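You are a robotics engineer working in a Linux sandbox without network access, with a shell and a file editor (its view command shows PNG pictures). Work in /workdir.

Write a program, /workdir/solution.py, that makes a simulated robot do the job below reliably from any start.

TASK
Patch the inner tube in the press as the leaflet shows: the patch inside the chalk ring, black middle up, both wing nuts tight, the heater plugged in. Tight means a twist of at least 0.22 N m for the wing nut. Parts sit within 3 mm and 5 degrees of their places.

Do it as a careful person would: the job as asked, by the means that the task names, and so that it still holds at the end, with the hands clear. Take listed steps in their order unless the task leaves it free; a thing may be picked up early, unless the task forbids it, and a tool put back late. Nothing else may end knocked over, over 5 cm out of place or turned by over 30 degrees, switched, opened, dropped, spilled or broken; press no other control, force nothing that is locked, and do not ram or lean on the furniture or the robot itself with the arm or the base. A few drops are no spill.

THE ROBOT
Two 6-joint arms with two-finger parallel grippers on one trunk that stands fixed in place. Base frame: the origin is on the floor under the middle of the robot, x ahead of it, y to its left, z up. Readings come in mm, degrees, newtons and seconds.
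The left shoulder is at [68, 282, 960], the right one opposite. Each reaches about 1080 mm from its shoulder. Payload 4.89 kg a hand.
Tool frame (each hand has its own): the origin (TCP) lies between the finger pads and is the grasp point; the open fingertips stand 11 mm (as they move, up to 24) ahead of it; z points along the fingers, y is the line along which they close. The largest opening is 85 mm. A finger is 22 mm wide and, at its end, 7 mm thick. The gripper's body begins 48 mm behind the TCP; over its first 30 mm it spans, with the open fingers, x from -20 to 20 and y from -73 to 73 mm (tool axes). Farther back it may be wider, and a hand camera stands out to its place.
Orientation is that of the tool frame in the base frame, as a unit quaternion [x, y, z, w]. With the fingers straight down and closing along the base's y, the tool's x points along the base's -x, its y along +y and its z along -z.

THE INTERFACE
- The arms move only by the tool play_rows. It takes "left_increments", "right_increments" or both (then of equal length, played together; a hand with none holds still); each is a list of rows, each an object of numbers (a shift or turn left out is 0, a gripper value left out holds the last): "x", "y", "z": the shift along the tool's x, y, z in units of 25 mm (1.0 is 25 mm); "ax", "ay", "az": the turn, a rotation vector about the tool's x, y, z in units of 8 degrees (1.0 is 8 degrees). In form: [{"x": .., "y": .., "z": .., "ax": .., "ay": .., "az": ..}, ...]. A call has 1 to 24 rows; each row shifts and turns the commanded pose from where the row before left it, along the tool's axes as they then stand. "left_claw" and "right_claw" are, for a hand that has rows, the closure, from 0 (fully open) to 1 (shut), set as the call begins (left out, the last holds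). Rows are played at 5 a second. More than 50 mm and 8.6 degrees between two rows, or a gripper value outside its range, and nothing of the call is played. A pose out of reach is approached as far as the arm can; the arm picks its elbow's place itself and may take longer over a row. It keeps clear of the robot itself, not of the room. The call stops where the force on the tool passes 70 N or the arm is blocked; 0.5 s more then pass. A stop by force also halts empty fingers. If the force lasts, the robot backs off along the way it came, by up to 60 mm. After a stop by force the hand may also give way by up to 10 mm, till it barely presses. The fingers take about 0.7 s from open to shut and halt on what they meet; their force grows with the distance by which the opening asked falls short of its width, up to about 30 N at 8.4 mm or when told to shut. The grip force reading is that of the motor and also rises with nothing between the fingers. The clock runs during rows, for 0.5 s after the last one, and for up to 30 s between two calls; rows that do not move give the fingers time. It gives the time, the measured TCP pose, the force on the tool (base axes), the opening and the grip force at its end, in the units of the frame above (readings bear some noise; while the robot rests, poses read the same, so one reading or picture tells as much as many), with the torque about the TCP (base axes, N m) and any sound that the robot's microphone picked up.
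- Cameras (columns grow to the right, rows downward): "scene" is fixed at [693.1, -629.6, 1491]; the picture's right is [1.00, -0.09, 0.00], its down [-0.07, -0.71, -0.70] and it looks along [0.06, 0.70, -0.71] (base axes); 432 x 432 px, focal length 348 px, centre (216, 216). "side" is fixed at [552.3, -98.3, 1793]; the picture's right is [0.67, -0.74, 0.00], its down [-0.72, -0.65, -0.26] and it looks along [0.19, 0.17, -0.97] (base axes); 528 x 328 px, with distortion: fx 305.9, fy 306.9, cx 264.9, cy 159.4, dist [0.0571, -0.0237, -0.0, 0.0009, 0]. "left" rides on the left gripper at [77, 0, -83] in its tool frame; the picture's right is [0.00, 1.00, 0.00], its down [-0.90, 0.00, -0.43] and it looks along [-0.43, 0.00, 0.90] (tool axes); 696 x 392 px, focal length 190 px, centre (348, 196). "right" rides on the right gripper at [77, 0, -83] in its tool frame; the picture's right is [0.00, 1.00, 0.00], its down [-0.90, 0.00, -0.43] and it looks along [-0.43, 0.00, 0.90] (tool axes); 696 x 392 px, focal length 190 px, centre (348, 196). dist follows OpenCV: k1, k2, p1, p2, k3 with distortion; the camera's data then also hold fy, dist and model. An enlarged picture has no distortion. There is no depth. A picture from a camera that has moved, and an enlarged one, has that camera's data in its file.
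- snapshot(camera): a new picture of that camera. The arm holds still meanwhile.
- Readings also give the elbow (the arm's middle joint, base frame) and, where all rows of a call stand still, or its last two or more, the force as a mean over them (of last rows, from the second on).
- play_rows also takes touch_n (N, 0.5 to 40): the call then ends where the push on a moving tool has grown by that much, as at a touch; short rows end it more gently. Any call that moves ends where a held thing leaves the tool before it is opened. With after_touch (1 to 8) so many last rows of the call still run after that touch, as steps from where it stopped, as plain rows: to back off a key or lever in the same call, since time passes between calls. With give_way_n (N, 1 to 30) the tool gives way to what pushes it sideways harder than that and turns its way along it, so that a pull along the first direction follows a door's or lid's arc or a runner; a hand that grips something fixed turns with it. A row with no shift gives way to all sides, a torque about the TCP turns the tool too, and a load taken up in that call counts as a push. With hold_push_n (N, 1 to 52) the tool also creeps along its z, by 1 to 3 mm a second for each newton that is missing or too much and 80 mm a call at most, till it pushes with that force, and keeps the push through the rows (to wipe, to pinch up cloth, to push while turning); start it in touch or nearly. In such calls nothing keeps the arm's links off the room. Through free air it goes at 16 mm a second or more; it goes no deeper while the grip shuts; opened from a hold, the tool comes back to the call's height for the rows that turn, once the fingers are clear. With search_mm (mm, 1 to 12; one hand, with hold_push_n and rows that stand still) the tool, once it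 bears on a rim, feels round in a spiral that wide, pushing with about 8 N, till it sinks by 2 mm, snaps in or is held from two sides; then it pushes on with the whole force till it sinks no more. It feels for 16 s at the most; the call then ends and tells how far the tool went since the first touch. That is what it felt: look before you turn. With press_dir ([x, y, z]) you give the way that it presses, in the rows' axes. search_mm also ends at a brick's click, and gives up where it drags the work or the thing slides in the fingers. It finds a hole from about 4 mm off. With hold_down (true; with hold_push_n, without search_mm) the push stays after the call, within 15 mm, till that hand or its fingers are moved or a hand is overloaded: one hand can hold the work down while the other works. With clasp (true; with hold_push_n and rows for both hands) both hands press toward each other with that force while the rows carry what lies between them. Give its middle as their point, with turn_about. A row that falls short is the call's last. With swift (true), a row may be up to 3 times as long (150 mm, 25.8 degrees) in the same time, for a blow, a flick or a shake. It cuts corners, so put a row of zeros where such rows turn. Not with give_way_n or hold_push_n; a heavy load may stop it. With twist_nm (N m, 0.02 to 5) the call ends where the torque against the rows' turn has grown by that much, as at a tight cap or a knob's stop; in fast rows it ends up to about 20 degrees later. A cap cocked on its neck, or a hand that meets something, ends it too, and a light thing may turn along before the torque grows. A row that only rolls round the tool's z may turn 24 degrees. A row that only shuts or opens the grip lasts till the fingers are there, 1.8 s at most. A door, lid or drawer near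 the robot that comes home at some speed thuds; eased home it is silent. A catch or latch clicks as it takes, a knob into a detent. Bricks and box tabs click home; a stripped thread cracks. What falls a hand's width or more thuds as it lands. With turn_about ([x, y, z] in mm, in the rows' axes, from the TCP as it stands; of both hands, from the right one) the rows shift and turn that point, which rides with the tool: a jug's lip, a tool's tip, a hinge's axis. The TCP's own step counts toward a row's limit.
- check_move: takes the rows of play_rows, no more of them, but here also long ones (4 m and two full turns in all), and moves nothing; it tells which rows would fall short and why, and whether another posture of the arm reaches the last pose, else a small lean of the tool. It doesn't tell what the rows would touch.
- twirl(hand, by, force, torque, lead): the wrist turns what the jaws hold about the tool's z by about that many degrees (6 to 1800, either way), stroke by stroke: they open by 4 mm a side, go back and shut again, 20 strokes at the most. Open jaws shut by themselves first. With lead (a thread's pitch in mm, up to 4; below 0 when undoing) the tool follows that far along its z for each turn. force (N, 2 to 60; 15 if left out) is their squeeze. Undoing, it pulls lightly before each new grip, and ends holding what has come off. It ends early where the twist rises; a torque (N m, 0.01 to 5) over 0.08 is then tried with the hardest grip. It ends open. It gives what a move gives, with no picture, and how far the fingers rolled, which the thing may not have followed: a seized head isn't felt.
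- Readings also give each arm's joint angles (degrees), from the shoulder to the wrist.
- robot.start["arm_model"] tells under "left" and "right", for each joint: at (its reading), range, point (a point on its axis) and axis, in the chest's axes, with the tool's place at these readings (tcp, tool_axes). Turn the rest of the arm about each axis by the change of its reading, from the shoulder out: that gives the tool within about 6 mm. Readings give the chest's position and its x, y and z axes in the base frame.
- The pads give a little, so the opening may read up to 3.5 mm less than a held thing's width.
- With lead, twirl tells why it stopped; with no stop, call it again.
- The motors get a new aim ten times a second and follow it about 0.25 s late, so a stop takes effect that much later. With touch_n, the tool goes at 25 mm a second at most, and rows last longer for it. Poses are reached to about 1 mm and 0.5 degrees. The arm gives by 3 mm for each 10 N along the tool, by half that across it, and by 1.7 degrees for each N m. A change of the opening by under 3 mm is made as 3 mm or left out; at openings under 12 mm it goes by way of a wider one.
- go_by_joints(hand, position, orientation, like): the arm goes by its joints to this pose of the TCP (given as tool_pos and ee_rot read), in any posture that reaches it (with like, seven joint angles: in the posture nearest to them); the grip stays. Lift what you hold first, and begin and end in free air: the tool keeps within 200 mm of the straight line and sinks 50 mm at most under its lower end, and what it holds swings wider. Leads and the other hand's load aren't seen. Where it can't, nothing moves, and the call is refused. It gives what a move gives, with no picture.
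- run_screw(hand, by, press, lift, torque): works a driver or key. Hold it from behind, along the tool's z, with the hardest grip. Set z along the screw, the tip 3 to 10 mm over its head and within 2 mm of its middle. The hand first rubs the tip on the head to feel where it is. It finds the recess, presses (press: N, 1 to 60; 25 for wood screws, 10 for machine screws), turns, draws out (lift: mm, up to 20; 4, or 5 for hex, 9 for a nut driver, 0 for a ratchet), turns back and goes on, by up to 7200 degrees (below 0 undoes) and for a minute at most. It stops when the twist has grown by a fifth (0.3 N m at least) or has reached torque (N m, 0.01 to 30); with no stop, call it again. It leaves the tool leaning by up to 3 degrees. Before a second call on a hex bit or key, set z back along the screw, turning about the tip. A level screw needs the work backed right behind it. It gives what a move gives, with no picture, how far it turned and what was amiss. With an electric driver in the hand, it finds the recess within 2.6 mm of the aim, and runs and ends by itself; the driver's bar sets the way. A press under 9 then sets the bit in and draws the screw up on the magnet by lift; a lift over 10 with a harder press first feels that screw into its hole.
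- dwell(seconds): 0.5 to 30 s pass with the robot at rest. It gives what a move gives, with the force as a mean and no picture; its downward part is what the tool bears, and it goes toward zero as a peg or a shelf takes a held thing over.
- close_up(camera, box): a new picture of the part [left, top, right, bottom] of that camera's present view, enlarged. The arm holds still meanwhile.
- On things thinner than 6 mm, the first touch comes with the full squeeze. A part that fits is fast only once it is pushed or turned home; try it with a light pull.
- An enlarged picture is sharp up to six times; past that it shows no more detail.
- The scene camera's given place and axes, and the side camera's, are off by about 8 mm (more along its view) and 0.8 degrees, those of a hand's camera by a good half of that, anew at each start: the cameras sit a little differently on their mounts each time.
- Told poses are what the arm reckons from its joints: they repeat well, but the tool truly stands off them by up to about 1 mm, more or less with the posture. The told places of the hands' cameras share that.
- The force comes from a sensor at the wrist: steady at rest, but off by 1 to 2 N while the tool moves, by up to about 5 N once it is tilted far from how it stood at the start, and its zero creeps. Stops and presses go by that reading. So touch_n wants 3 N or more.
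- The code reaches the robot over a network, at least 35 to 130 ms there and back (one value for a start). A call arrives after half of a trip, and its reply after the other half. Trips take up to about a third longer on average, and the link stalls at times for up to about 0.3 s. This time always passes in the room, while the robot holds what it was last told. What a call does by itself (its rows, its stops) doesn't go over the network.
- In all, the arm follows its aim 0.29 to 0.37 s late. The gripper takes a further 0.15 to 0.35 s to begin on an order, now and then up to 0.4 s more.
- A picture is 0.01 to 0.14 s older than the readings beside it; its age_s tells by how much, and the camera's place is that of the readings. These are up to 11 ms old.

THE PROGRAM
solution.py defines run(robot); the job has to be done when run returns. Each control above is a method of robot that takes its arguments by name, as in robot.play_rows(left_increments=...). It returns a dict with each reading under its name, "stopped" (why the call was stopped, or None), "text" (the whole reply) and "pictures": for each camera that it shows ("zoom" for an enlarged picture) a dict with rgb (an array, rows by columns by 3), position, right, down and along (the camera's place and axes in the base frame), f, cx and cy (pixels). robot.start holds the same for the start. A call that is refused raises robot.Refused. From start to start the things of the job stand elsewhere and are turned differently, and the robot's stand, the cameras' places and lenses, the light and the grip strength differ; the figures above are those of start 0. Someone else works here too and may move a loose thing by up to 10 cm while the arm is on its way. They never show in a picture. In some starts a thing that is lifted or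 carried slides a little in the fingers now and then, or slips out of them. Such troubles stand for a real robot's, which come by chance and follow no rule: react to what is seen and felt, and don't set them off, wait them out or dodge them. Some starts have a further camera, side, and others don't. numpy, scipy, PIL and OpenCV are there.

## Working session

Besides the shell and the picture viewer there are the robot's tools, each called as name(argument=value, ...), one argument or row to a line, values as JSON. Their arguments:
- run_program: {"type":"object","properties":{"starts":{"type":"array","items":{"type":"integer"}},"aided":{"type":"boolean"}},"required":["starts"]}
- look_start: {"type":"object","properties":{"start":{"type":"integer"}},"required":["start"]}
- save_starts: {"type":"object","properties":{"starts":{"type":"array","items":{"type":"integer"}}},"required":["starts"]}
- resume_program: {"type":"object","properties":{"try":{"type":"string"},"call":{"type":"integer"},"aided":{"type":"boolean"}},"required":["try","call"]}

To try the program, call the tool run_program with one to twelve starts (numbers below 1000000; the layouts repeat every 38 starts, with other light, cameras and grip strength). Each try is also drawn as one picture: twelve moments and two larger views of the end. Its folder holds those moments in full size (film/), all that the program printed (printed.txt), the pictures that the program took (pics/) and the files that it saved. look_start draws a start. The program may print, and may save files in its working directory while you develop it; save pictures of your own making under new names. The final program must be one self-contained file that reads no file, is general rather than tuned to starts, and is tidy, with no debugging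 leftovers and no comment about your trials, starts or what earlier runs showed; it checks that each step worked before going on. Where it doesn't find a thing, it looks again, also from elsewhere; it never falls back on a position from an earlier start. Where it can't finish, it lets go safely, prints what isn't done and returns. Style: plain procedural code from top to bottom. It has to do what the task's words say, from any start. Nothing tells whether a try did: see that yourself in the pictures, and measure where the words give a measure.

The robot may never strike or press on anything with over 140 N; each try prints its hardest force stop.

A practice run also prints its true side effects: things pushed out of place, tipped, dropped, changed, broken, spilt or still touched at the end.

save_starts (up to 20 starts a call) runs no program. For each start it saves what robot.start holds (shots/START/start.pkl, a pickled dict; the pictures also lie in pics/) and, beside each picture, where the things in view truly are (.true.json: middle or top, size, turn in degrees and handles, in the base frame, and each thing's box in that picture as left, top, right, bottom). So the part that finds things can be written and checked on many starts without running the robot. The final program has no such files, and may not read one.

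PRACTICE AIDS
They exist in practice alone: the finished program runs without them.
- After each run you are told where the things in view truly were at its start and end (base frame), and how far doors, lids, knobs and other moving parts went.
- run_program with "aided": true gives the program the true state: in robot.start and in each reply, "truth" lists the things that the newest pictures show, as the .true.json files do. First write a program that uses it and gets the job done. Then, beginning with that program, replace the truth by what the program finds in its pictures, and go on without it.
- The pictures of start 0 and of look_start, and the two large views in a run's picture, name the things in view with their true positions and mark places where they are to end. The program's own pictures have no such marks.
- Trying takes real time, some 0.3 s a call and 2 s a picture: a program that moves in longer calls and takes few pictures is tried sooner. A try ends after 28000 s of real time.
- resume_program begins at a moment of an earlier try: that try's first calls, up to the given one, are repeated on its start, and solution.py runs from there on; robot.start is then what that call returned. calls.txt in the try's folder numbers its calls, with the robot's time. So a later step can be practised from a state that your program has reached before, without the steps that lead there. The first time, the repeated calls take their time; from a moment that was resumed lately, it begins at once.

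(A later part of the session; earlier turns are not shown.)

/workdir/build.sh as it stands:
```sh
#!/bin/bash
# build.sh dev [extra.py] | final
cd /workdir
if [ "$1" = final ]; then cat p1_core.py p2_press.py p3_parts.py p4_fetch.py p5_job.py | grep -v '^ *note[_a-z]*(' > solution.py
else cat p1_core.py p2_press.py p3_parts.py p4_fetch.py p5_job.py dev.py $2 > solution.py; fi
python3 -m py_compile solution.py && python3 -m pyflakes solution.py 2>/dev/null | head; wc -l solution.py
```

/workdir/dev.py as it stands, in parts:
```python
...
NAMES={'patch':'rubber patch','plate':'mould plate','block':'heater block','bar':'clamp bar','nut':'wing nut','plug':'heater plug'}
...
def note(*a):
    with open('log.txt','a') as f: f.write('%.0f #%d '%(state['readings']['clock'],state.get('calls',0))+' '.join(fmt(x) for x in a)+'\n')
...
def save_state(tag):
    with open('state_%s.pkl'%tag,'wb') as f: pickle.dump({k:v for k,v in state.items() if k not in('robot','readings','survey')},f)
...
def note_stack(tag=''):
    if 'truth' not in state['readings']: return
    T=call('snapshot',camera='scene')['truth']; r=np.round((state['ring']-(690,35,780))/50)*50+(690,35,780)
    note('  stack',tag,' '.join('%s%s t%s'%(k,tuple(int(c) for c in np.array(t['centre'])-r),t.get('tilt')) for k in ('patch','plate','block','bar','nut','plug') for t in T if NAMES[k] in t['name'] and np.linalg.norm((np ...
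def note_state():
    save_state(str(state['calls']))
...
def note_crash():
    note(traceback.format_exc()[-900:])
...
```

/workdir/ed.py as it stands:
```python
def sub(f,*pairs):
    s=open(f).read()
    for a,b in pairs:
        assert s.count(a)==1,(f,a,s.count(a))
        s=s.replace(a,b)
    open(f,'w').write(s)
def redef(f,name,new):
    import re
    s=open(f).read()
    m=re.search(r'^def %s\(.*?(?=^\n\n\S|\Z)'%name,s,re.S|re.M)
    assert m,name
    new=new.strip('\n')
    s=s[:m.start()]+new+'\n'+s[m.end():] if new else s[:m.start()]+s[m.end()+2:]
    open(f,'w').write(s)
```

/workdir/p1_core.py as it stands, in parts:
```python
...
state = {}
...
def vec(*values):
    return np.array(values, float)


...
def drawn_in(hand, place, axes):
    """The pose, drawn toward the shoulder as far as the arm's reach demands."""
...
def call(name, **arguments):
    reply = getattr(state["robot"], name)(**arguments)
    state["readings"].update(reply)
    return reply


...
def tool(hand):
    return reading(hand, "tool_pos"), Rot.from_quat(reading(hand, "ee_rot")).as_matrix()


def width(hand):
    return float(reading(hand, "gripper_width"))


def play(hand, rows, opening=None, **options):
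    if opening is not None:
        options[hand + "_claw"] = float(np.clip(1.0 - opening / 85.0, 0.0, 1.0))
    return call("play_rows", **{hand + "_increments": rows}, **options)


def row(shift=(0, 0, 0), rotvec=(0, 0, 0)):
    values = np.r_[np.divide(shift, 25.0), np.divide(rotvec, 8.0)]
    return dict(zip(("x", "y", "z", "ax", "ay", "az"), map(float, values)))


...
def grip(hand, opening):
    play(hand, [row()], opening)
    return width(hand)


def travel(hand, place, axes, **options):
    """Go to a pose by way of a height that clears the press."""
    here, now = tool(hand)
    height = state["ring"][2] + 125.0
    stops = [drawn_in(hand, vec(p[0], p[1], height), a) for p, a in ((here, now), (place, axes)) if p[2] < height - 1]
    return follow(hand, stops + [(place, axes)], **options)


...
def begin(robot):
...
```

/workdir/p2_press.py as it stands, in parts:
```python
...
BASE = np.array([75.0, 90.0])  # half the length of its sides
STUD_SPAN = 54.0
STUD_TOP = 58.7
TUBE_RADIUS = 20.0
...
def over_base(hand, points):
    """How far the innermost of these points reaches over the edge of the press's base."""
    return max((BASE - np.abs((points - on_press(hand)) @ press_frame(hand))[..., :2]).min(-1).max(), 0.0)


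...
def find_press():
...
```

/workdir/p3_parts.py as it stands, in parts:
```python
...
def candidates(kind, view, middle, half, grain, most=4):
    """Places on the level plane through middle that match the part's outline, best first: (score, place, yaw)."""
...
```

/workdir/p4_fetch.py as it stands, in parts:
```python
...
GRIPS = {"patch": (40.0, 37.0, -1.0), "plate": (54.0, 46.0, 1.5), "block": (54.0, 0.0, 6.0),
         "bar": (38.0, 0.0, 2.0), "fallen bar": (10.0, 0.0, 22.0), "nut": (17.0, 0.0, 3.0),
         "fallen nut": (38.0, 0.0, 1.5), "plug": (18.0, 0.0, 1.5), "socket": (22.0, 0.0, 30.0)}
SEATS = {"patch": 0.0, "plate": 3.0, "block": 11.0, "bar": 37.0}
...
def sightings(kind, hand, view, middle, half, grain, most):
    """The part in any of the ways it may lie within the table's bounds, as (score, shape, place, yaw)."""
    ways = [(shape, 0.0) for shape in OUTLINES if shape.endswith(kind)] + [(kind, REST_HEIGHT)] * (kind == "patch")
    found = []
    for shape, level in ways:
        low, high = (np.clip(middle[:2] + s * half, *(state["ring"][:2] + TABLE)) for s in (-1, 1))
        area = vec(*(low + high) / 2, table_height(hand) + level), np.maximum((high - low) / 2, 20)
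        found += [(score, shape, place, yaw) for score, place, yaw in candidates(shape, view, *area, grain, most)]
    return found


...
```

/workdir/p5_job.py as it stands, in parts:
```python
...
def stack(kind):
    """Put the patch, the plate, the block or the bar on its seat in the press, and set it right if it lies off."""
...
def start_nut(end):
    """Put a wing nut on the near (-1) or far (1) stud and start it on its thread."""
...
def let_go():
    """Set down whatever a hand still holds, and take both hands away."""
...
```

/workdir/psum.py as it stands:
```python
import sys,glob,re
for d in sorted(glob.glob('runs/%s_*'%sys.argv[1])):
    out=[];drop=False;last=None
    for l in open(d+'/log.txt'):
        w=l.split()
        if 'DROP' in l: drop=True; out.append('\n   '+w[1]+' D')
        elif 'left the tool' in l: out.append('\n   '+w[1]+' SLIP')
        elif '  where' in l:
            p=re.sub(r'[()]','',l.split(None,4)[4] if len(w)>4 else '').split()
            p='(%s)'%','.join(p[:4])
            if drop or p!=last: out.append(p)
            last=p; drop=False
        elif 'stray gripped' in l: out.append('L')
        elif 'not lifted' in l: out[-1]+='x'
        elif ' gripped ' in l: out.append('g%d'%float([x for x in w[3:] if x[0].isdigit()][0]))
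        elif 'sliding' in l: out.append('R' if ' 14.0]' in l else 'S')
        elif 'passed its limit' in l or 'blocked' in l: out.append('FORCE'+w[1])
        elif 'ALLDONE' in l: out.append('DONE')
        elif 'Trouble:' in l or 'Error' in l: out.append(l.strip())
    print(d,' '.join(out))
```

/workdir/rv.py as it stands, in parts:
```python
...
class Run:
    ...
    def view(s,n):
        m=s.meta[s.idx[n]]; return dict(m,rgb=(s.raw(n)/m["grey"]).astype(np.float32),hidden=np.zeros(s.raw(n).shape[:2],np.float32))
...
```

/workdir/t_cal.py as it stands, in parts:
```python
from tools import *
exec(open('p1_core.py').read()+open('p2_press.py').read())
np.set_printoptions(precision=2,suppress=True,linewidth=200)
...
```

```bash
cd /workdir && python3 psum.py 137
```

```text
runs/137_start233 (-135,95,-19,0) g40 (0,0,1,0) (-103,153,-36,0) g53 (1,0,7,0) DONE (0,0,1,0) g53 
   #96 D (-10,35,6,4) g54 (1,0,7,0) DONE (0,0,1,0) g53 
   #139 D (-17,59,6,4) g54 (1,-1,7,0) DONE (0,0,1,0) g53 
   #179 D (-11,33,6,4) g54 (1,0,7,0) DONE (0,0,1,0) g54 
   #222 D (-12,41,7,1) g54 (0,0,7,0) DONE (0,0,1,0)
runs/137_start238 (-165,17,-19,0) g40 (0,0,1,0) (-144,225,-36,0) g54 (1,-1,7,0) DONE (0,0,1,0) g54 
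   #100 D (-14,50,5,3) g54 (1,-1,7,0) DONE (0,0,1,0) g53 
   #143 D (-7,22,7,6) g51 (-7,27,6,5) g54 (0,0,7,0) DONE (0,-1,1,0) g53 
   #200 D (-13,-40,7,1) g54 (0,0,7,0) DONE (0,-1,1,0) g54 
   #240 D (-19,-57,6,4) g53 (2,0,7,0) DONE (0,-1,1,0)
runs/137_start246 (-105,152,-19,0) g39 (0,0,1,0) (21,238,-36,0) g68 (19,241,-36,0) g54 (-158,263,-36,0) g54 (0,0,7,0) DONE (0,0,1,0) g54 
   #135 D (-46,120,-36,0) g45 (-41,122,-36,0) g62 S (-94,113,-36,0) g54 (1,1,7,0) DONE (0,0,1,0) g54 
   #229 D (-11,41,7,1) g53 (0,0,7,0) DONE (0,0,1,0) g53 
   #271 D (-25,-79,6,1) g53 (1,0,7,0) DONE (0,0,1,0) g53 
   #312 D (-14,-47,5,3) g54 (2,1,7,0) DONE (0,0,1,0)
runs/137_start249 (-155,97,-19,0) g40 (0,0,1,0) (-105,236,-36,0) g54 (0,0,7,0) DONE (0,0,1,0) g53 
   #99 D (-51,111,-30,15) g68 g68 S (-97,132,-36,0) g53 (1,-1,7,0) DONE (0,0,1,0) g53 
   #194 D (-24,72,6,0) g53 (2,-1,7,0) DONE (0,0,1,0) g53 
   #237 D (-15,50,5,3) g53 (2,-1,7,0) DONE (0,0,1,0) g53 
   #279 D (-16,49,5,3) g53 (1,0,7,0) DONE (0,0,1,0)
runs/137_start253 (-175,164,-19,0) g39 (1,0,1,0) (-47,223,-36,0) g53 (1,0,7,0) DONE (1,0,1,0) g53 
   #100 D (-12,-40,7,1) g54 (1,0,7,0) DONE (1,0,1,0) g54 
   #143 D (-6,21,7,6) g53 (1,0,7,0) DONE (1,0,1,0) g53 
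   #183 D (-17,54,5,3) g51 (-15,50,5,3) g53 (1,0,7,0) DONE (1,0,1,0) g53 
   #241 D (-8,29,6,5) g51 (-9,33,6,4) g54 
   #274 SLIP (0,-2,7,0) g53 (1,0,7,0) DONE (1,0,1,0)
runs/137_start261 (-160,110,-19,0) g39 (0,0,1,0) (-174,301,-36,0) g53 (0,1,7,0) DONE (0,0,1,0) g53 
   #98 D (-25,81,6,1) g53 (0,0,7,0) DONE (0,0,1,0) g53 
   #141 D (-11,41,7,1) g53 (-1,0,7,0) DONE (0,0,1,0) g53 
   #183 D (-19,-55,6,3) g53 (2,0,7,0) DONE (0,0,1,0) g53 
   #226 D (-10,41,7,1) g53 (0,0,7,0) DONE (0,0,1,0)
```

```bash
cd /workdir; cat > slips.py <<'E'
import glob,re,numpy as np
rows=[]
def nums(l):
    m=re.findall(r'\[([^\]]*)\]',l)
    return np.array(list(map(float,m[0].split()))) if m else None
for f in sorted(glob.glob('runs/*/log.txt')):
    n=int(f.split('/')[1][:3])
    if n<45: continue
    ring=None;kind=None;hover=None;t0=None
    for l in open(f):
        w=l.split()
        if len(w)<4 or not w[1].startswith('#'): continue
        if w[2]=='calibrate':
            m=[x for x in re.findall(r'\[([^\]]*)\]',l) if len(x.split())==10]
            if m: ring=np.array(list(map(float,m[0].split()[6:9])))
        elif w[2]=='hover': kind=w[3]; hover=nums(l)
        elif w[2]=='gripped': t0=float(w[0])
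        elif w[2]=='stopped' and 'left the tool' in l and ring is not None and hover is not None and nums(l) is not None:
            p=nums(l)
            rows.append((kind,f.split('/')[1],(p-ring).round(),round(np.linalg.norm((p-hover)[:2])),round(p[2]-hover[2]),float(w[0])-t0))
for k in ('patch','plate','block','bar','nut','plug'):
    r=[x for x in rows if x[0]==k]
    print(k,len(r),' | '.join('%d,%d,%d d%d %s'%(*x[2],x[3],x[1][:3]) for x in sorted(r,key=lambda x:np.hypot(*x[2][:2]))[:10]))
    print('   moved',sorted(x[3] for x in r),'time',sorted(int(x[5]) for x in r))
E
python3 slips.py
```

```text
patch 12 0,0,25 d1 094 | 0,0,28 d38 136 | 0,2,40 d62 083 | -6,27,39 d161 094 | -6,27,37 d161 099 | -18,60,39 d123 118 | -60,45,126 d123 051 | -24,74,37 d133 061 | -26,79,37 d123 099 | -40,106,42 d94 132
   moved [0, 1, 13, 38, 62, 94, 123, 123, 123, 133, 161, 161] time [1, 2, 2, 2, 2, 3, 3, 3, 3, 4, 8, 11]
plate 9 1,-1,41 d35 137 | -10,3,126 d111 050 | -21,69,41 d103 105 | -106,-13,25 d3 060 | -39,101,41 d37 132 | -108,-13,24 d4 061 | -147,39,35 d1 058 | -39,205,36 d19 060 | -161,246,29 d179 064
   moved [1, 3, 4, 19, 35, 37, 103, 111, 179] time [1, 1, 1, 1, 2, 3, 3, 4, 8]
block 14 -52,161,41 d126 099 | -52,204,41 d129 057 | -48,209,39 d92 050 | -67,207,41 d72 099 | -73,229,40 d49 051 | -77,228,42 d62 064 | -81,236,41 d58 064 | -78,260,41 d49 051 | -71,270,43 d39 118 | -72,276,41 d33 114
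   moved [29, 33, 37, 39, 44, 49, 49, 58, 62, 64, 72, 92, 126, 129] time [1, 1, 1, 2, 2, 2, 2, 2, 2, 2, 2, 2, 2, 3]
bar 22 -2,0,90 d339 058 | -18,-40,125 d230 050 | -105,-73,126 d241 105 | -150,-58,39 d1 050 | -124,-106,40 d1 105 | -154,54,40 d0 105 | -154,-60,39 d1 050 | -159,51,39 d1 105 | -142,-106,40 d1 099 | -155,-106,40 d1 105
   moved [0, 1, 1, 1, 1, 1, 1, 1, 19, 22, 28, 29, 29, 29, 32, 37, 39, 51, 100, 230, 241, 339] time [1, 1, 1, 1, 1, 1, 1, 1, 2, 2, 2, 2, 2, 2, 2, 2, 2, 3, 4, 5, 6, 55]
nut 8 -98,-21,126 d69 051 | -57,-99,124 d48 064 | -126,-2,43 d0 064 | -73,-153,115 d27 075 | -117,-125,111 d35 058 | -116,-126,42 d37 051 | -69,-180,43 d167 118 | -152,-240,124 d250 058
   moved [0, 27, 35, 37, 48, 69, 167, 250] time [1, 2, 3, 3, 3, 3, 3, 5]
plug 0 
   moved [] time []
```

```bash
cd /workdir && cat > x_drop13.py <<'E'

import random
random.seed(os.urandom(8))
LEFT=dict(nut=4)
_fetch=fetch
def fetch(kind,*a,**k):
    state['kind']=kind
    return _fetch(kind,*a,**k)
def note_where(kind):
    r=np.round((state['ring']-(690,35,780))/50)*50+(690,35,780)
    T=call('snapshot',camera='scene')['truth']+call('snapshot',camera=state.get('last_hand','right'))['truth']
    S={(tuple(int(round(c)) for c in np.array(t['centre'])-r),t.get('tilt')) for t in T if NAMES[kind] in t['name']}
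    new=S-state.setdefault('seen',set()); state['seen']|=S
    for x in sorted(new): note('  where',kind,[x])
_find=find
def find(kind,*a):
    r=_find(kind,*a); note('FOUND',r[1],r[2]-state['ring'])
    if kind=='nut': note_where(kind)
    return r
_carry=carry
def carry(hand,place,axes):
    kind=state['kind']
    if LEFT.get(kind,0)<=0: return _carry(hand,place,axes)
    LEFT[kind]-=1
    here=tool(hand)[0]; m=random.uniform(-15,35)
    for s in np.linspace(0,1,100):
        p=here+(place-here)*s
        if (np.abs((p-state['ring'])[:2])<BASE+m).all(): break
    travel(hand,*drawn_in(hand,vec(p[0],p[1],state['ring'][2]+125),tool(hand)[1]),step=25.0)
    play(hand,[row()]*6,width(hand)+10)
    note('DROP',kind,tool(hand)[0]-state['ring']); grip(hand,GRIPS[kind][1]); note_where(kind); note_state()
    return 'left the tool'

def run(robot):
    begin(robot)
    try:
        find_press()
        for step in SEATS:
            stack(step); state["done"].append(step)
        note('ALLDONE'); start_nut(1); note('ALLDONE'); note_stack()
    except Exception: note_crash()
    let_go()
    save_state('end')
E
./build.sh dev x_drop13.py
```

```text
1796 solution.py
```

run_program(
  starts=[232,233,234,237,238,241,242,243,249,257,260,264],
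  aided=true,
)

```text
start 232: the program ran to its end; ended at 564 s after 324 calls; force stops 0; side effects: tp nut0 on the floor; picture: runs/138_start232/film.png
truly, at the start (base frame, mm): rubber patch middle [540.0, 226.0, 761.0], turned -110.0 degrees; round mould plate middle [695.0, 287.0, 744.0], turned -24.0 degrees; heater block middle [658.0, 412.0, 762.0], turned 66.0 degrees; clamp bar middle [577.0, -214.0, 745.0], turned 62.0 degrees; wing nut middle [562.0, 43.0, 750.0], turned 95.0 degrees; wing nut middle [505.0, 40.0, 750.0], turned 95.0 degrees; heater plug middle [777.0, -107.0, 749.0], turned 85.0 degrees; blue plug middle [676.0, 538.0, 746.0], turned -90.0 degrees; blue lead middle [579.0, 561.0, 743.0]; blue plug middle [676.0, 584.0, 746.0], turned -90.0 degrees; orange plug middle [676.0, 636.0, 746.0], turned -90.0 degrees; orange lead middle [579.0, 659.0, 743.0]; orange plug middle [676.0, 682.0, 746.0], turned -90.0 degrees; patch rest middle [540.0, 226.0, 750.0], turned -110.0 degrees; heater lead middle [864.0, -103.0, 744.0]
truly, at the end (base frame, mm): rubber patch middle [690.0, 36.0, 781.0], turned -160.0 degrees; round mould plate middle [691.0, 34.0, 787.0], turned 10.0 degrees; heater block middle [690.0, 34.0, 813.0], turned 90.0 degrees; clamp bar middle [690.0, 35.0, 822.0], turned 90.0 degrees; wing nut middle [1075.0, 233.0, 8.0], turned 83.0 degrees; wing nut middle [744.0, 35.0, 844.0], turned -180.0 degrees; heater plug middle [777.0, -107.0, 749.0], turned 85.0 degrees; blue lead middle [579.0, 561.0, 743.0]; blue plug middle [676.0, 538.0, 746.0], turned -90.0 degrees; patch rest middle [540.0, 226.0, 750.0], turned -110.0 degrees; orange lead middle [579.0, 659.0, 743.0]; blue plug middle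 [676.0, 584.0, 746.0], turned -90.0 degrees; orange plug middle [676.0, 636.0, 746.0], turned -90.0 degrees

start 233: the program ran to its end; ended at 809 s after 420 calls; force stops 0; side effects: none; picture: runs/138_start233/film.png
truly, at the start (base frame, mm): rubber patch middle [605.0, -70.0, 761.0], turned -121.0 degrees; round mould plate middle [637.0, -12.0, 744.0], turned -83.0 degrees; heater block middle [673.0, 134.0, 762.0], turned -120.0 degrees; clamp bar middle [643.0, -425.0, 745.0], turned 42.0 degrees; wing nut middle [589.0, -143.0, 750.0], turned 162.0 degrees; wing nut middle [543.0, -236.0, 750.0], turned 112.0 degrees; heater plug middle [891.0, -308.0, 749.0], turned 93.0 degrees; blue lead middle [629.0, 361.0, 743.0]; blue plug middle [726.0, 338.0, 746.0], turned -90.0 degrees; patch rest middle [605.0, -70.0, 750.0], turned -121.0 degrees; blue plug middle [726.0, 384.0, 746.0], turned -90.0 degrees; orange plug middle [726.0, 436.0, 746.0], turned -90.0 degrees; orange lead middle [629.0, 459.0, 743.0]; orange plug middle [726.0, 482.0, 746.0], turned -90.0 degrees
truly, at the end (base frame, mm): rubber patch middle [740.0, -165.0, 781.0], turned -150.0 degrees; round mould plate middle [741.0, -165.0, 787.0], turned -103.0 degrees; heater block middle [740.0, -165.0, 813.0], turned -90.0 degrees; clamp bar middle [740.0, -164.0, 822.0], turned 90.0 degrees; wing nut middle [619.0, -224.0, 748.0], turned -20.0 degrees; wing nut middle [684.0, -214.0, 762.0], turned 127.0 degrees; heater plug middle [891.0, -308.0, 749.0], turned 93.0 degrees; orange lead middle [629.0, 459.0, 743.0]; blue lead middle [629.0, 361.0, 743.0]; orange plug middle [726.0, 436.0, 746.0], turned -90.0 degrees; orange plug middle [726.0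, 482.0, 746.0], turned -90.0 degrees; blue plug middle [726.0, 384.0, 746.0], turned -90.0 degrees; purple plug middle [726.0, 534.0, 746.0], turned -90.0 degrees; blue plug middle [726.0, 338.0, 746.0], turned -90.0 degrees

start 234: the program ran to its end; ended at 455 s after 260 calls; force stops 0; side effects: none; picture: runs/138_start234/film.png
truly, at the start (base frame, mm): rubber patch middle [668.0, 50.0, 761.0], turned -97.0 degrees; round mould plate middle [707.0, 195.0, 744.0], turned 11.0 degrees; heater block middle [700.0, 332.0, 762.0], turned -145.0 degrees; clamp bar middle [735.0, -357.0, 745.0], turned -76.0 degrees; wing nut middle [663.0, -89.0, 750.0], turned -24.0 degrees; wing nut middle [756.0, -195.0, 750.0], turned 76.0 degrees; heater plug middle [995.0, -151.0, 749.0], turned 83.0 degrees; patch rest middle [668.0, 50.0, 750.0], turned -97.0 degrees
truly, at the end (base frame, mm): rubber patch middle [841.0, -65.0, 781.0], turned -119.0 degrees; round mould plate middle [840.0, -65.0, 787.0], turned -29.0 degrees; heater block middle [841.0, -65.0, 813.0], turned -90.0 degrees; clamp bar middle [840.0, -64.0, 822.0], turned -90.0 degrees; wing nut middle [894.0, -65.0, 844.0], turned 180.0 degrees; wing nut middle [665.0, -157.0, 747.0], turned -35.0 degrees; heater plug middle [995.0, -151.0, 749.0], turned 83.0 degrees; blue lead middle [729.0, 461.0, 743.0]; orange lead middle [729.0, 559.0, 743.0]

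start 237: the program ran to its end; ended at 499 s after 291 calls; force stops 0; side effects: none; picture: runs/138_start237/film.png
truly, at the start (base frame, mm): rubber patch middle [613.0, 39.0, 761.0], turned -117.0 degrees; round mould plate middle [638.0, -78.0, 744.0], turned -4.0 degrees; heater block middle [668.0, 202.0, 762.0], turned 168.0 degrees; clamp bar middle [737.0, -324.0, 745.0], turned 155.0 degrees; wing nut middle [563.0, -114.0, 750.0], turned -161.0 degrees; wing nut middle [625.0, -278.0, 750.0], turned -158.0 degrees; heater plug middle [860.0, -193.0, 749.0], turned 90.0 degrees; patch rest middle [613.0, 39.0, 750.0], turned -117.0 degrees; blue lead middle [629.0, 461.0, 743.0]; blue plug middle [726.0, 438.0, 746.0], turned -90.0 degrees; blue plug middle [726.0, 484.0, 746.0], turned -90.0 degrees
truly, at the end (base frame, mm): rubber patch middle [740.0, -65.0, 781.0], turned -154.0 degrees; round mould plate middle [740.0, -65.0, 787.0], turned -14.0 degrees; heater block middle [740.0, -65.0, 813.0], turned 90.0 degrees; clamp bar middle [740.0, -65.0, 822.0], turned 90.0 degrees; wing nut middle [533.0, -75.0, 747.0], turned 11.0 degrees; wing nut middle [794.0, -65.0, 844.0], turned 0.0 degrees; heater plug middle [860.0, -193.0, 749.0], turned 90.0 degrees; blue lead middle [629.0, 461.0, 743.0]; orange lead middle [629.0, 559.0, 743.0]; blue plug middle [726.0, 438.0, 746.0], turned -90.0 degrees; blue plug middle [726.0, 484.0, 746.0], turned -90.0 degrees; orange plug middle [726.0, 536.0, 746.0], turned -90.0 degrees; orange plug middle [726.0, 582.0, 746.0], turned -90.0 degrees

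start 238: the program ran to its end; ended at 548 s after 299 calls; force stops 0; side effects: none; picture: runs/138_start238/film.png
truly, at the start (base frame, mm): rubber patch middle [675.0, 52.0, 761.0], turned -99.0 degrees; round mould plate middle [696.0, 260.0, 744.0], turned 14.0 degrees; heater block middle [696.0, 367.0, 762.0], turned 68.0 degrees; clamp bar middle [779.0, -171.0, 745.0], turned 51.0 degrees; wing nut middle [745.0, 171.0, 750.0], turned -79.0 degrees; wing nut middle [761.0, -66.0, 750.0], turned -168.0 degrees; heater plug middle [967.0, -79.0, 749.0], turned 88.0 degrees; blue lead middle [729.0, 561.0, 743.0]; patch rest middle [675.0, 52.0, 750.0], turned -99.0 degrees; blue plug middle [826.0, 538.0, 746.0], turned -90.0 degrees
truly, at the end (base frame, mm): rubber patch middle [840.0, 35.0, 781.0], turned -122.0 degrees; round mould plate middle [840.0, 35.0, 787.0], turned 16.0 degrees; heater block middle [840.0, 35.0, 813.0], turned 90.0 degrees; clamp bar middle [839.0, 35.0, 822.0], turned 90.0 degrees; wing nut middle [727.0, 6.0, 748.0], turned -41.0 degrees; wing nut middle [894.0, 35.0, 844.0], turned -178.0 degrees; heater plug middle [967.0, -79.0, 749.0], turned 88.0 degrees; blue lead middle [729.0, 561.0, 743.0]

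start 241: the program ran to its end; ended at 450 s after 267 calls; force stops 0; side effects: none; picture: runs/138_start241/film.png
truly, at the start (base frame, mm): rubber patch middle [709.0, 95.0, 761.0], turned -86.0 degrees; round mould plate middle [706.0, -82.0, 744.0], turned 157.0 degrees; heater block middle [759.0, 266.0, 762.0], turned -137.0 degrees; clamp bar middle [763.0, -337.0, 745.0], turned -61.0 degrees; wing nut middle [698.0, -219.0, 750.0], turned 22.0 degrees; wing nut middle [764.0, -222.0, 750.0], turned 144.0 degrees; heater plug middle [974.0, -171.0, 749.0], turned 83.0 degrees; patch rest middle [709.0, 95.0, 750.0], turned -86.0 degrees; blue lead middle [729.0, 461.0, 743.0]; blue plug middle [826.0, 438.0, 746.0], turned -90.0 degrees; blue plug middle [826.0, 484.0, 746.0], turned -90.0 degrees; orange lead middle [729.0, 559.0, 743.0]; orange plug middle [826.0, 536.0, 746.0], turned -90.0 degrees
truly, at the end (base frame, mm): rubber patch middle [841.0, -66.0, 781.0], turned -108.0 degrees; round mould plate middle [840.0, -65.0, 787.0], turned 148.0 degrees; heater block middle [841.0, -65.0, 813.0], turned -90.0 degrees; clamp bar middle [840.0, -65.0, 822.0], turned -90.0 degrees; wing nut middle [698.0, -91.0, 747.0], turned -157.0 degrees; wing nut middle [894.0, -65.0, 844.0], turned 4.0 degrees; heater plug middle [974.0, -171.0, 749.0], turned 83.0 degrees; blue lead middle [729.0, 461.0, 743.0]; orange lead middle [729.0, 559.0, 743.0]

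start 242: the program ran to its end; ended at 440 s after 259 calls; force stops 0; side effects: none; picture: runs/138_start242/film.png
truly, at the start (base frame, mm): rubber patch middle [679.0, 35.0, 761.0], turned -103.0 degrees; round mould plate middle [901.0, 119.0, 744.0], turned -44.0 degrees; heater block middle [819.0, 330.0, 762.0], turned 128.0 degrees; clamp bar middle [864.0, -338.0, 745.0], turned 10.0 degrees; wing nut middle [745.0, -174.0, 750.0], turned 151.0 degrees; wing nut middle [715.0, -86.0, 750.0], turned -111.0 degrees; heater plug middle [958.0, -184.0, 749.0], turned 84.0 degrees; patch rest middle [679.0, 35.0, 750.0], turned -103.0 degrees
truly, at the end (base frame, mm): rubber patch middle [841.0, -65.0, 781.0], turned -126.0 degrees; round mould plate middle [841.0, -65.0, 787.0], turned -11.0 degrees; heater block middle [840.0, -65.0, 813.0], turned 90.0 degrees; clamp bar middle [840.0, -66.0, 822.0], turned 90.0 degrees; wing nut middle [894.0, -65.0, 844.0], turned 0.0 degrees; wing nut middle [701.0, -21.0, 748.0], turned -29.0 degrees; heater plug middle [958.0, -184.0, 749.0], turned 84.0 degrees; blue lead middle [729.0, 461.0, 743.0]; orange lead middle [729.0, 559.0, 743.0]

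start 243: the program ran to its end; ended at 706 s after 381 calls; force stops 0; side effects: tp nut1 on the floor; picture: runs/138_start243/film.png
truly, at the start (base frame, mm): rubber patch middle [677.0, 23.0, 761.0], turned -68.0 degrees; round mould plate middle [686.0, 110.0, 744.0], turned -91.0 degrees; heater block middle [696.0, 246.0, 762.0], turned -3.0 degrees; clamp bar middle [715.0, -394.0, 745.0], turned -70.0 degrees; wing nut middle [624.0, -145.0, 750.0], turned 112.0 degrees; wing nut middle [641.0, -81.0, 750.0], turned 138.0 degrees; heater plug middle [909.0, -248.0, 749.0], turned 88.0 degrees; blue lead middle [679.0, 411.0, 743.0]; blue plug middle [776.0, 388.0, 746.0], turned -90.0 degrees; patch rest middle [677.0, 23.0, 750.0], turned -68.0 degrees; blue plug middle [776.0, 434.0, 746.0], turned -90.0 degrees; orange lead middle [679.0, 509.0, 743.0]; orange plug middle [776.0, 486.0, 746.0], turned -90.0 degrees
truly, at the end (base frame, mm): rubber patch middle [789.0, -115.0, 781.0], turned -89.0 degrees; round mould plate middle [790.0, -116.0, 787.0], turned -117.0 degrees; heater block middle [790.0, -115.0, 813.0], turned 90.0 degrees; clamp bar middle [791.0, -115.0, 822.0], turned -90.0 degrees; wing nut middle [844.0, -115.0, 844.0], turned 0.0 degrees; wing nut middle [182.0, -823.0, 8.0], turned -12.0 degrees; heater plug middle [909.0, -248.0, 749.0], turned 88.0 degrees; blue lead middle [679.0, 411.0, 743.0]; orange lead middle [679.0, 509.0, 743.0]; blue plug middle [776.0, 434.0, 746.0], turned -90.0 degrees; orange plug middle [776.0, 486.0, 746.0], turned -90.0 degrees

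start 249: the program ran to its end; ended at 652 s after 353 calls; force stops 0; side effects: none; picture: runs/138_start249/film.png
truly, at the start (base frame, mm): rubber patch middle [685.0, 132.0, 761.0], turned -73.0 degrees; round mould plate middle [735.0, 271.0, 744.0], turned -43.0 degrees; heater block middle [656.0, 404.0, 762.0], turned 24.0 degrees; clamp bar middle [793.0, -265.0, 745.0], turned 85.0 degrees; wing nut middle [707.0, -3.0, 750.0], turned -170.0 degrees; wing nut middle [691.0, -149.0, 750.0], turned -92.0 degrees; heater plug middle [999.0, -81.0, 749.0], turned 86.0 degrees; blue lead middle [729.0, 561.0, 743.0]; blue plug middle [826.0, 538.0, 746.0], turned -90.0 degrees; orange lead middle [729.0, 659.0, 743.0]; blue plug middle [826.0, 584.0, 746.0], turned -90.0 degrees; orange plug middle [826.0, 636.0, 746.0], turned -90.0 degrees
truly, at the end (base frame, mm): rubber patch middle [840.0, 35.0, 781.0], turned -109.0 degrees; round mould plate middle [841.0, 35.0, 787.0], turned -47.0 degrees; heater block middle [840.0, 35.0, 813.0], turned 90.0 degrees; clamp bar middle [840.0, 35.0, 822.0], turned 90.0 degrees; wing nut middle [692.0, -187.0, 747.0], turned 52.0 degrees; wing nut middle [894.0, 35.0, 844.0], turned 180.0 degrees; heater plug middle [999.0, -81.0, 749.0], turned 86.0 degrees; blue lead middle [729.0, 561.0, 743.0]

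start 257: the program ran to its end; ended at 683 s after 371 calls; force stops 0; side effects: none; picture: runs/138_start257/film.png
truly, at the start (base frame, mm): rubber patch middle [726.0, 66.0, 761.0], turned -95.0 degrees; round mould plate middle [791.0, 162.0, 744.0], turned -158.0 degrees; heater block middle [806.0, 289.0, 762.0], turned -10.0 degrees; clamp bar middle [896.0, -359.0, 745.0], turned -176.0 degrees; wing nut middle [689.0, -408.0, 750.0], turned -135.0 degrees; wing nut middle [722.0, -52.0, 750.0], turned 125.0 degrees; heater plug middle [980.0, -188.0, 749.0], turned 82.0 degrees; patch rest middle [726.0, 66.0, 750.0], turned -95.0 degrees; blue lead middle [729.0, 461.0, 743.0]; blue plug middle [826.0, 438.0, 746.0], turned -90.0 degrees; blue plug middle [826.0, 484.0, 746.0], turned -90.0 degrees; orange lead middle [729.0, 559.0, 743.0]; orange plug middle [826.0, 536.0, 746.0], turned -90.0 degrees
truly, at the end (base frame, mm): rubber patch middle [840.0, -65.0, 781.0], turned -115.0 degrees; round mould plate middle [841.0, -65.0, 787.0], turned -153.0 degrees; heater block middle [840.0, -65.0, 813.0], turned -90.0 degrees; clamp bar middle [840.0, -65.0, 822.0], turned -90.0 degrees; wing nut middle [689.0, -408.0, 750.0], turned -135.0 degrees; wing nut middle [894.0, -65.0, 844.0], turned 0.0 degrees; heater plug middle [980.0, -188.0, 749.0], turned 82.0 degrees; blue lead middle [729.0, 461.0, 743.0]; orange lead middle [729.0, 559.0, 743.0]

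start 260: the program ran to its end; ended at 722 s after 391 calls; force stops 0; side effects: none; picture: runs/138_start260/film.png
truly, at the start (base frame, mm): rubber patch middle [643.0, 69.0, 761.0], turned -97.0 degrees; round mould plate middle [643.0, -26.0, 744.0], turned 29.0 degrees; heater block middle [728.0, 244.0, 762.0], turned -104.0 degrees; clamp bar middle [680.0, -386.0, 745.0], turned -88.0 degrees; wing nut middle [665.0, -117.0, 750.0], turned 49.0 degrees; wing nut middle [698.0, -225.0, 750.0], turned -85.0 degrees; heater plug middle [909.0, -138.0, 749.0], turned 88.0 degrees; blue lead middle [679.0, 461.0, 743.0]; blue plug middle [776.0, 438.0, 746.0], turned -90.0 degrees; patch rest middle [643.0, 69.0, 750.0], turned -97.0 degrees; blue plug middle [776.0, 484.0, 746.0], turned -90.0 degrees; orange lead middle [679.0, 559.0, 743.0]; orange plug middle [776.0, 536.0, 746.0], turned -90.0 degrees
truly, at the end (base frame, mm): rubber patch middle [790.0, -65.0, 781.0], turned -132.0 degrees; round mould plate middle [790.0, -65.0, 787.0], turned 5.0 degrees; heater block middle [790.0, -65.0, 813.0], turned -90.0 degrees; clamp bar middle [790.0, -65.0, 822.0], turned -90.0 degrees; wing nut middle [691.0, -48.0, 748.0], turned -90.0 degrees; wing nut middle [844.0, -65.0, 844.0], turned 1.0 degrees; heater plug middle [909.0, -138.0, 749.0], turned 88.0 degrees; blue lead middle [679.0, 461.0, 743.0]; orange lead middle [679.0, 559.0, 743.0]; blue plug middle [776.0, 438.0, 746.0], turned -90.0 degrees; blue plug middle [776.0, 484.0, 746.0], turned -90.0 degrees

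start 264: the program ran to its end; ended at 739 s after 399 calls; force stops 0; side effects: none; picture: runs/138_start264/film.png
truly, at the start (base frame, mm): rubber patch middle [706.0, 171.0, 761.0], turned -88.0 degrees; round mould plate middle [794.0, 164.0, 744.0], turned -20.0 degrees; heater block middle [682.0, 385.0, 762.0], turned 173.0 degrees; clamp bar middle [842.0, -358.0, 745.0], turned -90.0 degrees; wing nut middle [761.0, -159.0, 750.0], turned -71.0 degrees; wing nut middle [686.0, -3.0, 750.0], turned -175.0 degrees; heater plug middle [946.0, -140.0, 749.0], turned 95.0 degrees; patch rest middle [706.0, 171.0, 750.0], turned -88.0 degrees; blue lead middle [729.0, 511.0, 743.0]
truly, at the end (base frame, mm): rubber patch middle [841.0, -15.0, 781.0], turned -125.0 degrees; round mould plate middle [841.0, -15.0, 787.0], turned -12.0 degrees; heater block middle [841.0, -15.0, 813.0], turned 90.0 degrees; clamp bar middle [841.0, -15.0, 822.0], turned -91.0 degrees; wing nut middle [797.0, -166.0, 748.0], turned 13.0 degrees; wing nut middle [894.0, -15.0, 844.0], turned -3.0 degrees; heater plug middle [946.0, -140.0, 749.0], turned 95.0 degrees; blue lead middle [729.0, 511.0, 743.0]; orange lead middle [729.0, 609.0, 743.0]
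```

```bash
cd /workdir; python3 psum.py 138 | sed 's/^\(runs[^ ]*\) .*DONE \(.*\)$/\1 \2/'
```

```text
runs/138_start232 (-185,5,-30,0) (-128,8,-30,0) g16 
   #140 D (-118,3,-31,90) g21 (-130,11,-30,0) (-119,8,-31,89) g18 (-137,7,-30,0) (-127,13,-33,124) g3 (-139,9,-30,0) (-111,22,-32,90) g16 
   #200 D (399,200,-767,62) (415,200,-768,15) (385,198,-772,90) g38 (-153,-70,-30,0) g16 
   #239 D (-98,-51,-30,0) g16 
   #261 D (-178,-22,-32,90) g38 (-149,-72,-30,0) g16 DONE
runs/138_start233 (-197,-71,-30,0) (-151,22,-30,0) g16 
   #136 D (-65,-35,-18,0) g16 
   #158 D (-99,57,-32,90) (-135,74,-32,90) g37 (-154,-77,-30,0) g16 
   #207 D (-100,-56,-30,0) g16 
   #229 D (-67,-39,-12,130) (-59,-45,-18,0) S (-121,-59,-32,90) (-56,-49,-18,0) DONE <run_path>.Trouble: the nut could not be picked up
runs/138_start234 (-177,-24,-30,0) (-84,-130,-30,0) g16 
   #134 D (-74,-120,-30,0) g16 
   #156 D (-53,-165,-32,90) g38 (-158,-115,-30,0) g16 
   #192 D (-175,-92,-33,124) g16 
   #214 D (-99,-14,-30,0) g16 DONE
runs/138_start237 (-177,-49,-30,0) (-115,-213,-30,0) g16 
   #144 D (-38,-118,-30,0) g16 
   #169 D (-75,-140,-32,90) g18 (-87,-124,-30,180) g16 
   #207 D (-207,-10,-33,125) g16 
   #243 D (-48,-233,-30,0) g16 DONE
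runs/138_start238 (-95,136,-30,0) (-79,-101,-30,0) g16 
   #143 D (-63,194,-30,0) g16 
   #162 D (-113,-29,-32,90) g16 
   #188 D (-46,-174,-32,90) g45 (-87,-189,-32,90) g38 (-156,-144,-30,0) g16 
   #253 D (-90,-100,-30,0) g16 DONE
runs/138_start241 (-142,-154,-30,0) (-76,-157,-30,0) g16 
   #136 D (-141,-29,-33,124) g16 
   #158 D (-136,-139,-32,90) g38 (-156,-114,-30,0) g16 
   #197 D (-96,-81,-30,0) g16 
   #219 D (-148,-72,-30,0) (-142,-26,-33,124) g16 DONE
runs/138_start242 (-125,-21,-30,0) (-95,-109,-30,0) g16 
   #153 D (-139,44,-32,90) g16 
   #175 D (-95,-108,-30,0) g16 
   #194 D (-93,-106,-30,0) g16 
   #215 D g16 DONE
runs/138_start243 g40 g53 g53 g37 
   #113 SLIP g37 DONE (-166,-30,-30,0) (-149,34,-30,0) g16 
   #156 D (-119,-59,-32,90) g16 
   #175 D (-609,-708,-772,90) (-608,-708,-772,90) g38 (-155,-136,-30,0) g16 
   #214 D (-146,-175,-30,0) g16 
   #238 D (-38,-150,-33,124) (-51,-195,-33,124) g38 
   #285 SLIP (-45,-235,-32,90) g10 (-33,-227,-32,90) g38 
   #326 SLIP (-119,-221,-30,0) g16 DONE
runs/138_start249 (-149,-184,-30,0) (-133,-38,-30,0) g16 
   #132 D (-84,-188,-33,124) g16 
   #154 D (-181,45,-32,90) g38 (-161,-186,-30,0) g16 
   #192 D (-84,-120,-30,0) g16 
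   #214 D (-140,-212,-33,124) g39 (-158,-196,-30,84) g10 (-168,-196,-32,90) (-134,-223,-32,90) g54 (-166,-197,-32,90) (-179,-241,-32,90) (-165,-182,-32,90) g38 (-165,-181,-32,90) (-149,-222,-33,124) g10 (-164,-194,-32,90) g37 (-163,-185,-30,0) (-148,-222,-33,124) g16 DONE
runs/138_start257 g40 g53 g54 
   #91 SLIP g54 
   #107 SLIP g54 
   #119 SLIP g54 g37 g37 DONE (-151,-343,-30,0) (-118,13,-30,0) g16 
   #194 D (-91,10,-30,0) g16 
   #216 D (-124,-11,-33,124) g39 
   #238 SLIP (-153,-53,-32,90) g10 (-144,-59,-32,90) g38 (-150,-79,-30,0) g16 
   #286 D (-125,-3,-32,90) g38 (-160,-73,-30,0) g16 
   #323 D (-106,-55,-30,0) g16 DONE
runs/138_start260 g39 g54 
   #68 SLIP g53 g54 g38 DONE (-125,-52,-30,0) (-92,-160,-30,0) g16 
   #156 D (-74,-37,-18,0) g16 
   #179 D (-55,-373,-32,90) g24 S (-95,-14,-32,90) g19 (-95,-12,-32,90) (-83,-15,-20,94) g38 (-156,-34,-30,0) g16 
   #293 D (-133,-71,-32,90) (-91,5,-32,90) g38 
   #316 SLIP (-155,-32,-30,0) g16 
   #333 D (-99,15,-32,90) (-92,-19,-30,0) g3 (-99,17,-32,90) (-92,-18,-29,3) g16 DONE
runs/138_start264 g39 g54 g54 
   #89 SLIP g54 g38 DONE (-154,12,-30,0) (-79,-144,-30,0) g16 
   #155 D (-43,-151,-32,90) g16 
   #179 D (-151,89,-33,124) g38 (-154,-53,-33,124) g10 (-161,-66,-32,90) g38 (-156,-73,-30,0) g16 
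   #249 D (-72,-45,-18,0) g24 S (-97,-32,-33,124) g0 (-90,-44,-32,90) (-131,-63,-32,90) g37 (-155,-83,-30,0) g16 
   #350 D (-108,-63,-30,0) g16 DONE
```

```bash
cd /workdir; python3 - <<'E'
from ed import *
sub('p2_press.py',("STUD_SPAN = 54.0\n","BASE_HEIGHT = 12.0\nSTUD_SPAN = 54.0\n"))
sub('p4_fetch.py',
("""        found += [(score, shape, place, yaw) for score, place, yaw in candidates(shape, view, *area, grain, most)]
""","""        for score, place, yaw in candidates(shape, view, *area, grain, most):
            raised = place + (view["place"] - place) * BASE_HEIGHT / (view["place"] - place)[2]
            found.append((score, shape, raised if kind not in SEATS and over_base(hand, raised) else place, yaw))
"""))
E
ls runs/138_start233/*.pkl runs/138_start260/*.pkl runs/138_start264/*.pkl; grep -h DROP runs/138_start{233,260,264}/log.txt; sed -n '/#229 DROP/,$p' runs/138_start233/log.txt | grep -v likely | cut -c1-170 | head -24
```

```text
runs/138_start233/fits.pkl
runs/138_start233/state_139.pkl
runs/138_start233/state_161.pkl
runs/138_start233/state_210.pkl
runs/138_start233/state_232.pkl
runs/138_start233/state_end.pkl
runs/138_start233/views.pkl
runs/138_start260/fits.pkl
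runs/138_start260/state_159.pkl
runs/138_start260/state_182.pkl
runs/138_start260/state_296.pkl
runs/138_start260/state_336.pkl
runs/138_start260/state_end.pkl
runs/138_start260/views.pkl
runs/138_start264/fits.pkl
runs/138_start264/state_158.pkl
runs/138_start264/state_182.pkl
runs/138_start264/state_252.pkl
runs/138_start264/state_353.pkl
runs/138_start264/state_end.pkl
runs/138_start264/views.pkl
216 #136 DROP nut [-64.7 -34.4 125.1]
249 #158 DROP nut [-76.6 14.4 125.3]
351 #207 DROP nut [-100.3 -56.1 125.0]
385 #229 DROP nut [-60.8 -40.6 125.1]
260 #156 DROP nut [-73.7 -38.8 125.7]
299 #179 DROP nut [-19.1 -80.9 124.7]
546 #293 DROP nut [-92.2 -24.9 125.1]
628 #333 DROP nut [-96.5 -24.2 125.1]
280 #155 DROP nut [-39.3 -99.4 124.9]
319 #179 DROP nut [-68.0 5.3 125.5]
462 #249 DROP nut [-73.1 -44.7 125.7]
661 #350 DROP nut [-108.0 -64.5 124.9]
385 #229 DROP nut [-60.8 -40.6 125.1]
386 #232   where nut (((-67 -39 -12) 130))
386 #232   where nut (((-59 -45 -18) 0))
393 #236 placed nut (0.11 0.16) [4.4 0.86 0.00]
393 #237   stack  patch(0,0,1) t0 plate(1,0,7) t0 block(0,0,33) t0 bar(0,1,42) t0
400 #239 inspect right ((0.31 fallen nut [694.1 -214.0 740.8] 31.79) (0.29 fallen nut [677.3 -205.7 740.8] 97.79))
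405 #241 inspect right ((0.36 fallen nut [891.4 -312.4 740.8] 48.82) (0.33 nut [933.4 -379.4 740.8] 2.69))
408 #243 inspect right ((0.36 nut [932.9 -381.4 740.8] 1.09) (0.31 fallen nut [893.3 -309.9 740.8] 150.60))
414 #245 inspect right ((0.28 fallen nut [600.7 -47.5 740.8] 175.17) (0.27 fallen nut [579.0 -65.7 740.8] 84.80))
434 #253 inspect right ((0.33 fallen nut [693.9 -213.0 740.8] 32.78) (0.31 nut [684.5 -210.2 740.8] 156.38))
438 #255 inspect right ((0.38 fallen nut [891.3 -312.5 740.8] 48.71) (0.32 nut [933.0 -379.3 740.8] 2.15))
442 #257 inspect right ((0.35 nut [934.0 -381.5 740.8] 0.90) (0.31 fallen nut [893.3 -310.0 740.8] 150.98))
453 #261 inspect right ((0.29 fallen nut [689.2 -99.1 740.8] -146.36) (0.27 fallen nut [802.3 -97.4 740.8] 136.26))
467 #265 inspect right ((0.41 nut [673.1 -205.0 740.8] 9.17) (0.35 fallen nut [676.5 -241.1 740.8] 45.05))
483 #270 inspect left ((0.04 nut [952.8 -54.7 740.0] 20.00) (0.04 fallen nut [951.8 -43.7 740.0] 40.00))
496 #275 inspect right ((0.40 fallen nut [886.1 -304.4 740.8] -27.02) (0.31 nut [933.8 -381.7 740.8] 1.68))
516 #283 inspect right ((0.34 fallen nut [579.5 -67.0 740.8] 85.12) (0.33 fallen nut [679.9 -204.3 740.8] 104.99))
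527 #287 inspect right ((0.47 nut [675.4 -208.7 740.8] 131.83) (0.43 fallen nut [661.1 -203.6 740.8] 90.54))
527 #287 FOUND nut [-64.2 -43.4 -39.2]
527 #289 grasp nut ((inf -45 -28 35.43 0) (inf -45 -28 42.43 0) (inf -45 -15 35.43 0))
538 #291 stopped touch [671.9 -210.9 805.6] [-0.70 0.30 1.20]
538 #291 sliding nut [-47.6 -27.5 0.00] [0.00 0.00 0.00] 53.87 [-0.39 -0.40 41.0] (30.00 [13.0 7.5]) [-0.70 0.30 1.20]
539 #292 slid [-4.0 -2.00 40.1] [-0.70 0.60 4.1] None
541 #293 slid [-8.2 -4.9 38.2] [-2.00 0.10 4.5] None
```

```bash
cd /workdir && cat rv.py; cat t_214.py | head -30
```

```text
"""offline access to a run's views and fits"""
import glob,pickle,json,sys,os
import numpy as np,cv2
from PIL import Image
from montage import montage
exec(open('p1_core.py').read()+open('p2_press.py').read()+open('p3_parts.py').read()+open('p4_fetch.py').read()+open('p5_job.py').read())
np.set_printoptions(precision=2,suppress=True,linewidth=200)
def note(*a): pass
def many(f):
    out=[]
    if not os.path.exists(f): return out
    with open(f,'rb') as h:
        while True:
            try: out.append(pickle.load(h))
            except EOFError: return out
class Run:
    def __init__(s,tag):
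        s.d=glob.glob('runs/'+tag.replace('_','_start') if '_start' not in tag else 'runs/'+tag)[0]
        s.meta=many(s.d+'/views.pkl'); s.fits=many(s.d+'/fits.pkl'); s.files=sorted(glob.glob(s.d+'/pics/*zoom.png'),key=lambda f:int(os.path.basename(f).split('_')[0]))
        s.idx={m['n']:k for k,m in enumerate(s.meta)}
    def raw(s,n): return np.array(Image.open(s.files[s.idx[n]]).convert('RGB'))
    def view(s,n):
        m=s.meta[s.idx[n]]; return dict(m,rgb=(s.raw(n)/m["grey"]).astype(np.float32),hidden=np.zeros(s.raw(n).shape[:2],np.float32))
    def overlay(s,n,kind=None,pose=None,size=300):
        v=s.view(n); im=s.raw(n)
        if pose is None:
            F=[f for f in s.fits if f['n']==n]
            if not F: return cv2.resize(im,(size*696//392,size))[:,size*152//392:][:,:size].copy()
            f=max(F,key=lambda f:f['result'][0]); kind=f['kind']; pose=f['result'][1:]
        p,A=pose; px=project(v,p+silhouette(OUTLINES[kind],(v['place']-p)@A)[0]@A.T)
        mid=(px.max(0)+px.min(0))/2; h=max((px.max(0)-px.min(0)).max()/2*1.25,60); sc=size/2/h
        im=cv2.warpAffine(im,np.array([[sc,0,size/2-(mid[0]-.5)*sc],[0,sc,size/2-(mid[1]-.5)*sc]]),(size,size))
        for a in (px-mid)*sc+size/2: cv2.circle(im,tuple(int(c*16) for c in a),14,(0,255,0),-1,shift=4)
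        return im
if __name__=='__main__':
    ims=[];lab=[];raw=False
    for a in sys.argv[1:]:
        if a=='raw': raw=True
        elif '_' in a: R=Run(a); t=a
        else: ims.append(R.raw(int(a)) if raw else R.overlay(int(a))); lab.append(t+' '+a)
    montage(ims,'m1.png',min(len(ims),2 if raw else 4),0.8 if raw else 1.0,lab)
from rv import *
import rv
state.update(pickle.load(open('state_214.pkl','rb'))); state['goal']=UP*64
def pic(n):
    f='runs/087_start214/pics/%03d_zoom.png'%n
    p=json.load(open(f[:-3]+'json')); p['rgb']=np.array(Image.open(f).convert('RGB')); return p
rv.note=lambda *a:print('   ',*a)
hand='right'
for n in (144,146,162,178,181,194,207,221,223):
    view=table_in(hand,camera_of(hand,pic(n))); near=vec(640,0,740)
    F=[]
    for score,shape,place,yaw in sightings('bar',hand,view,near,160,1.5,3):
        q,f,A=fit(shape,view,place,turn(UP*yaw),ON_TABLE)
        q2,f2,A2=fit(shape,view,f,A,vec(10,10,8,0.01,8,15))
        q2,f2,A2=fit(shape,view,f2,A2,vec(10,10,8,8,8,15))
        F.append(((score+q)/2,score,q,shape,f,bearing(A[:,0]),q2,f2,A2[:,2]))
    F.sort(key=lambda f:-f[0]); print(n,*F[0])
    best_grasp(hand,*F[0][3:6],view)
```

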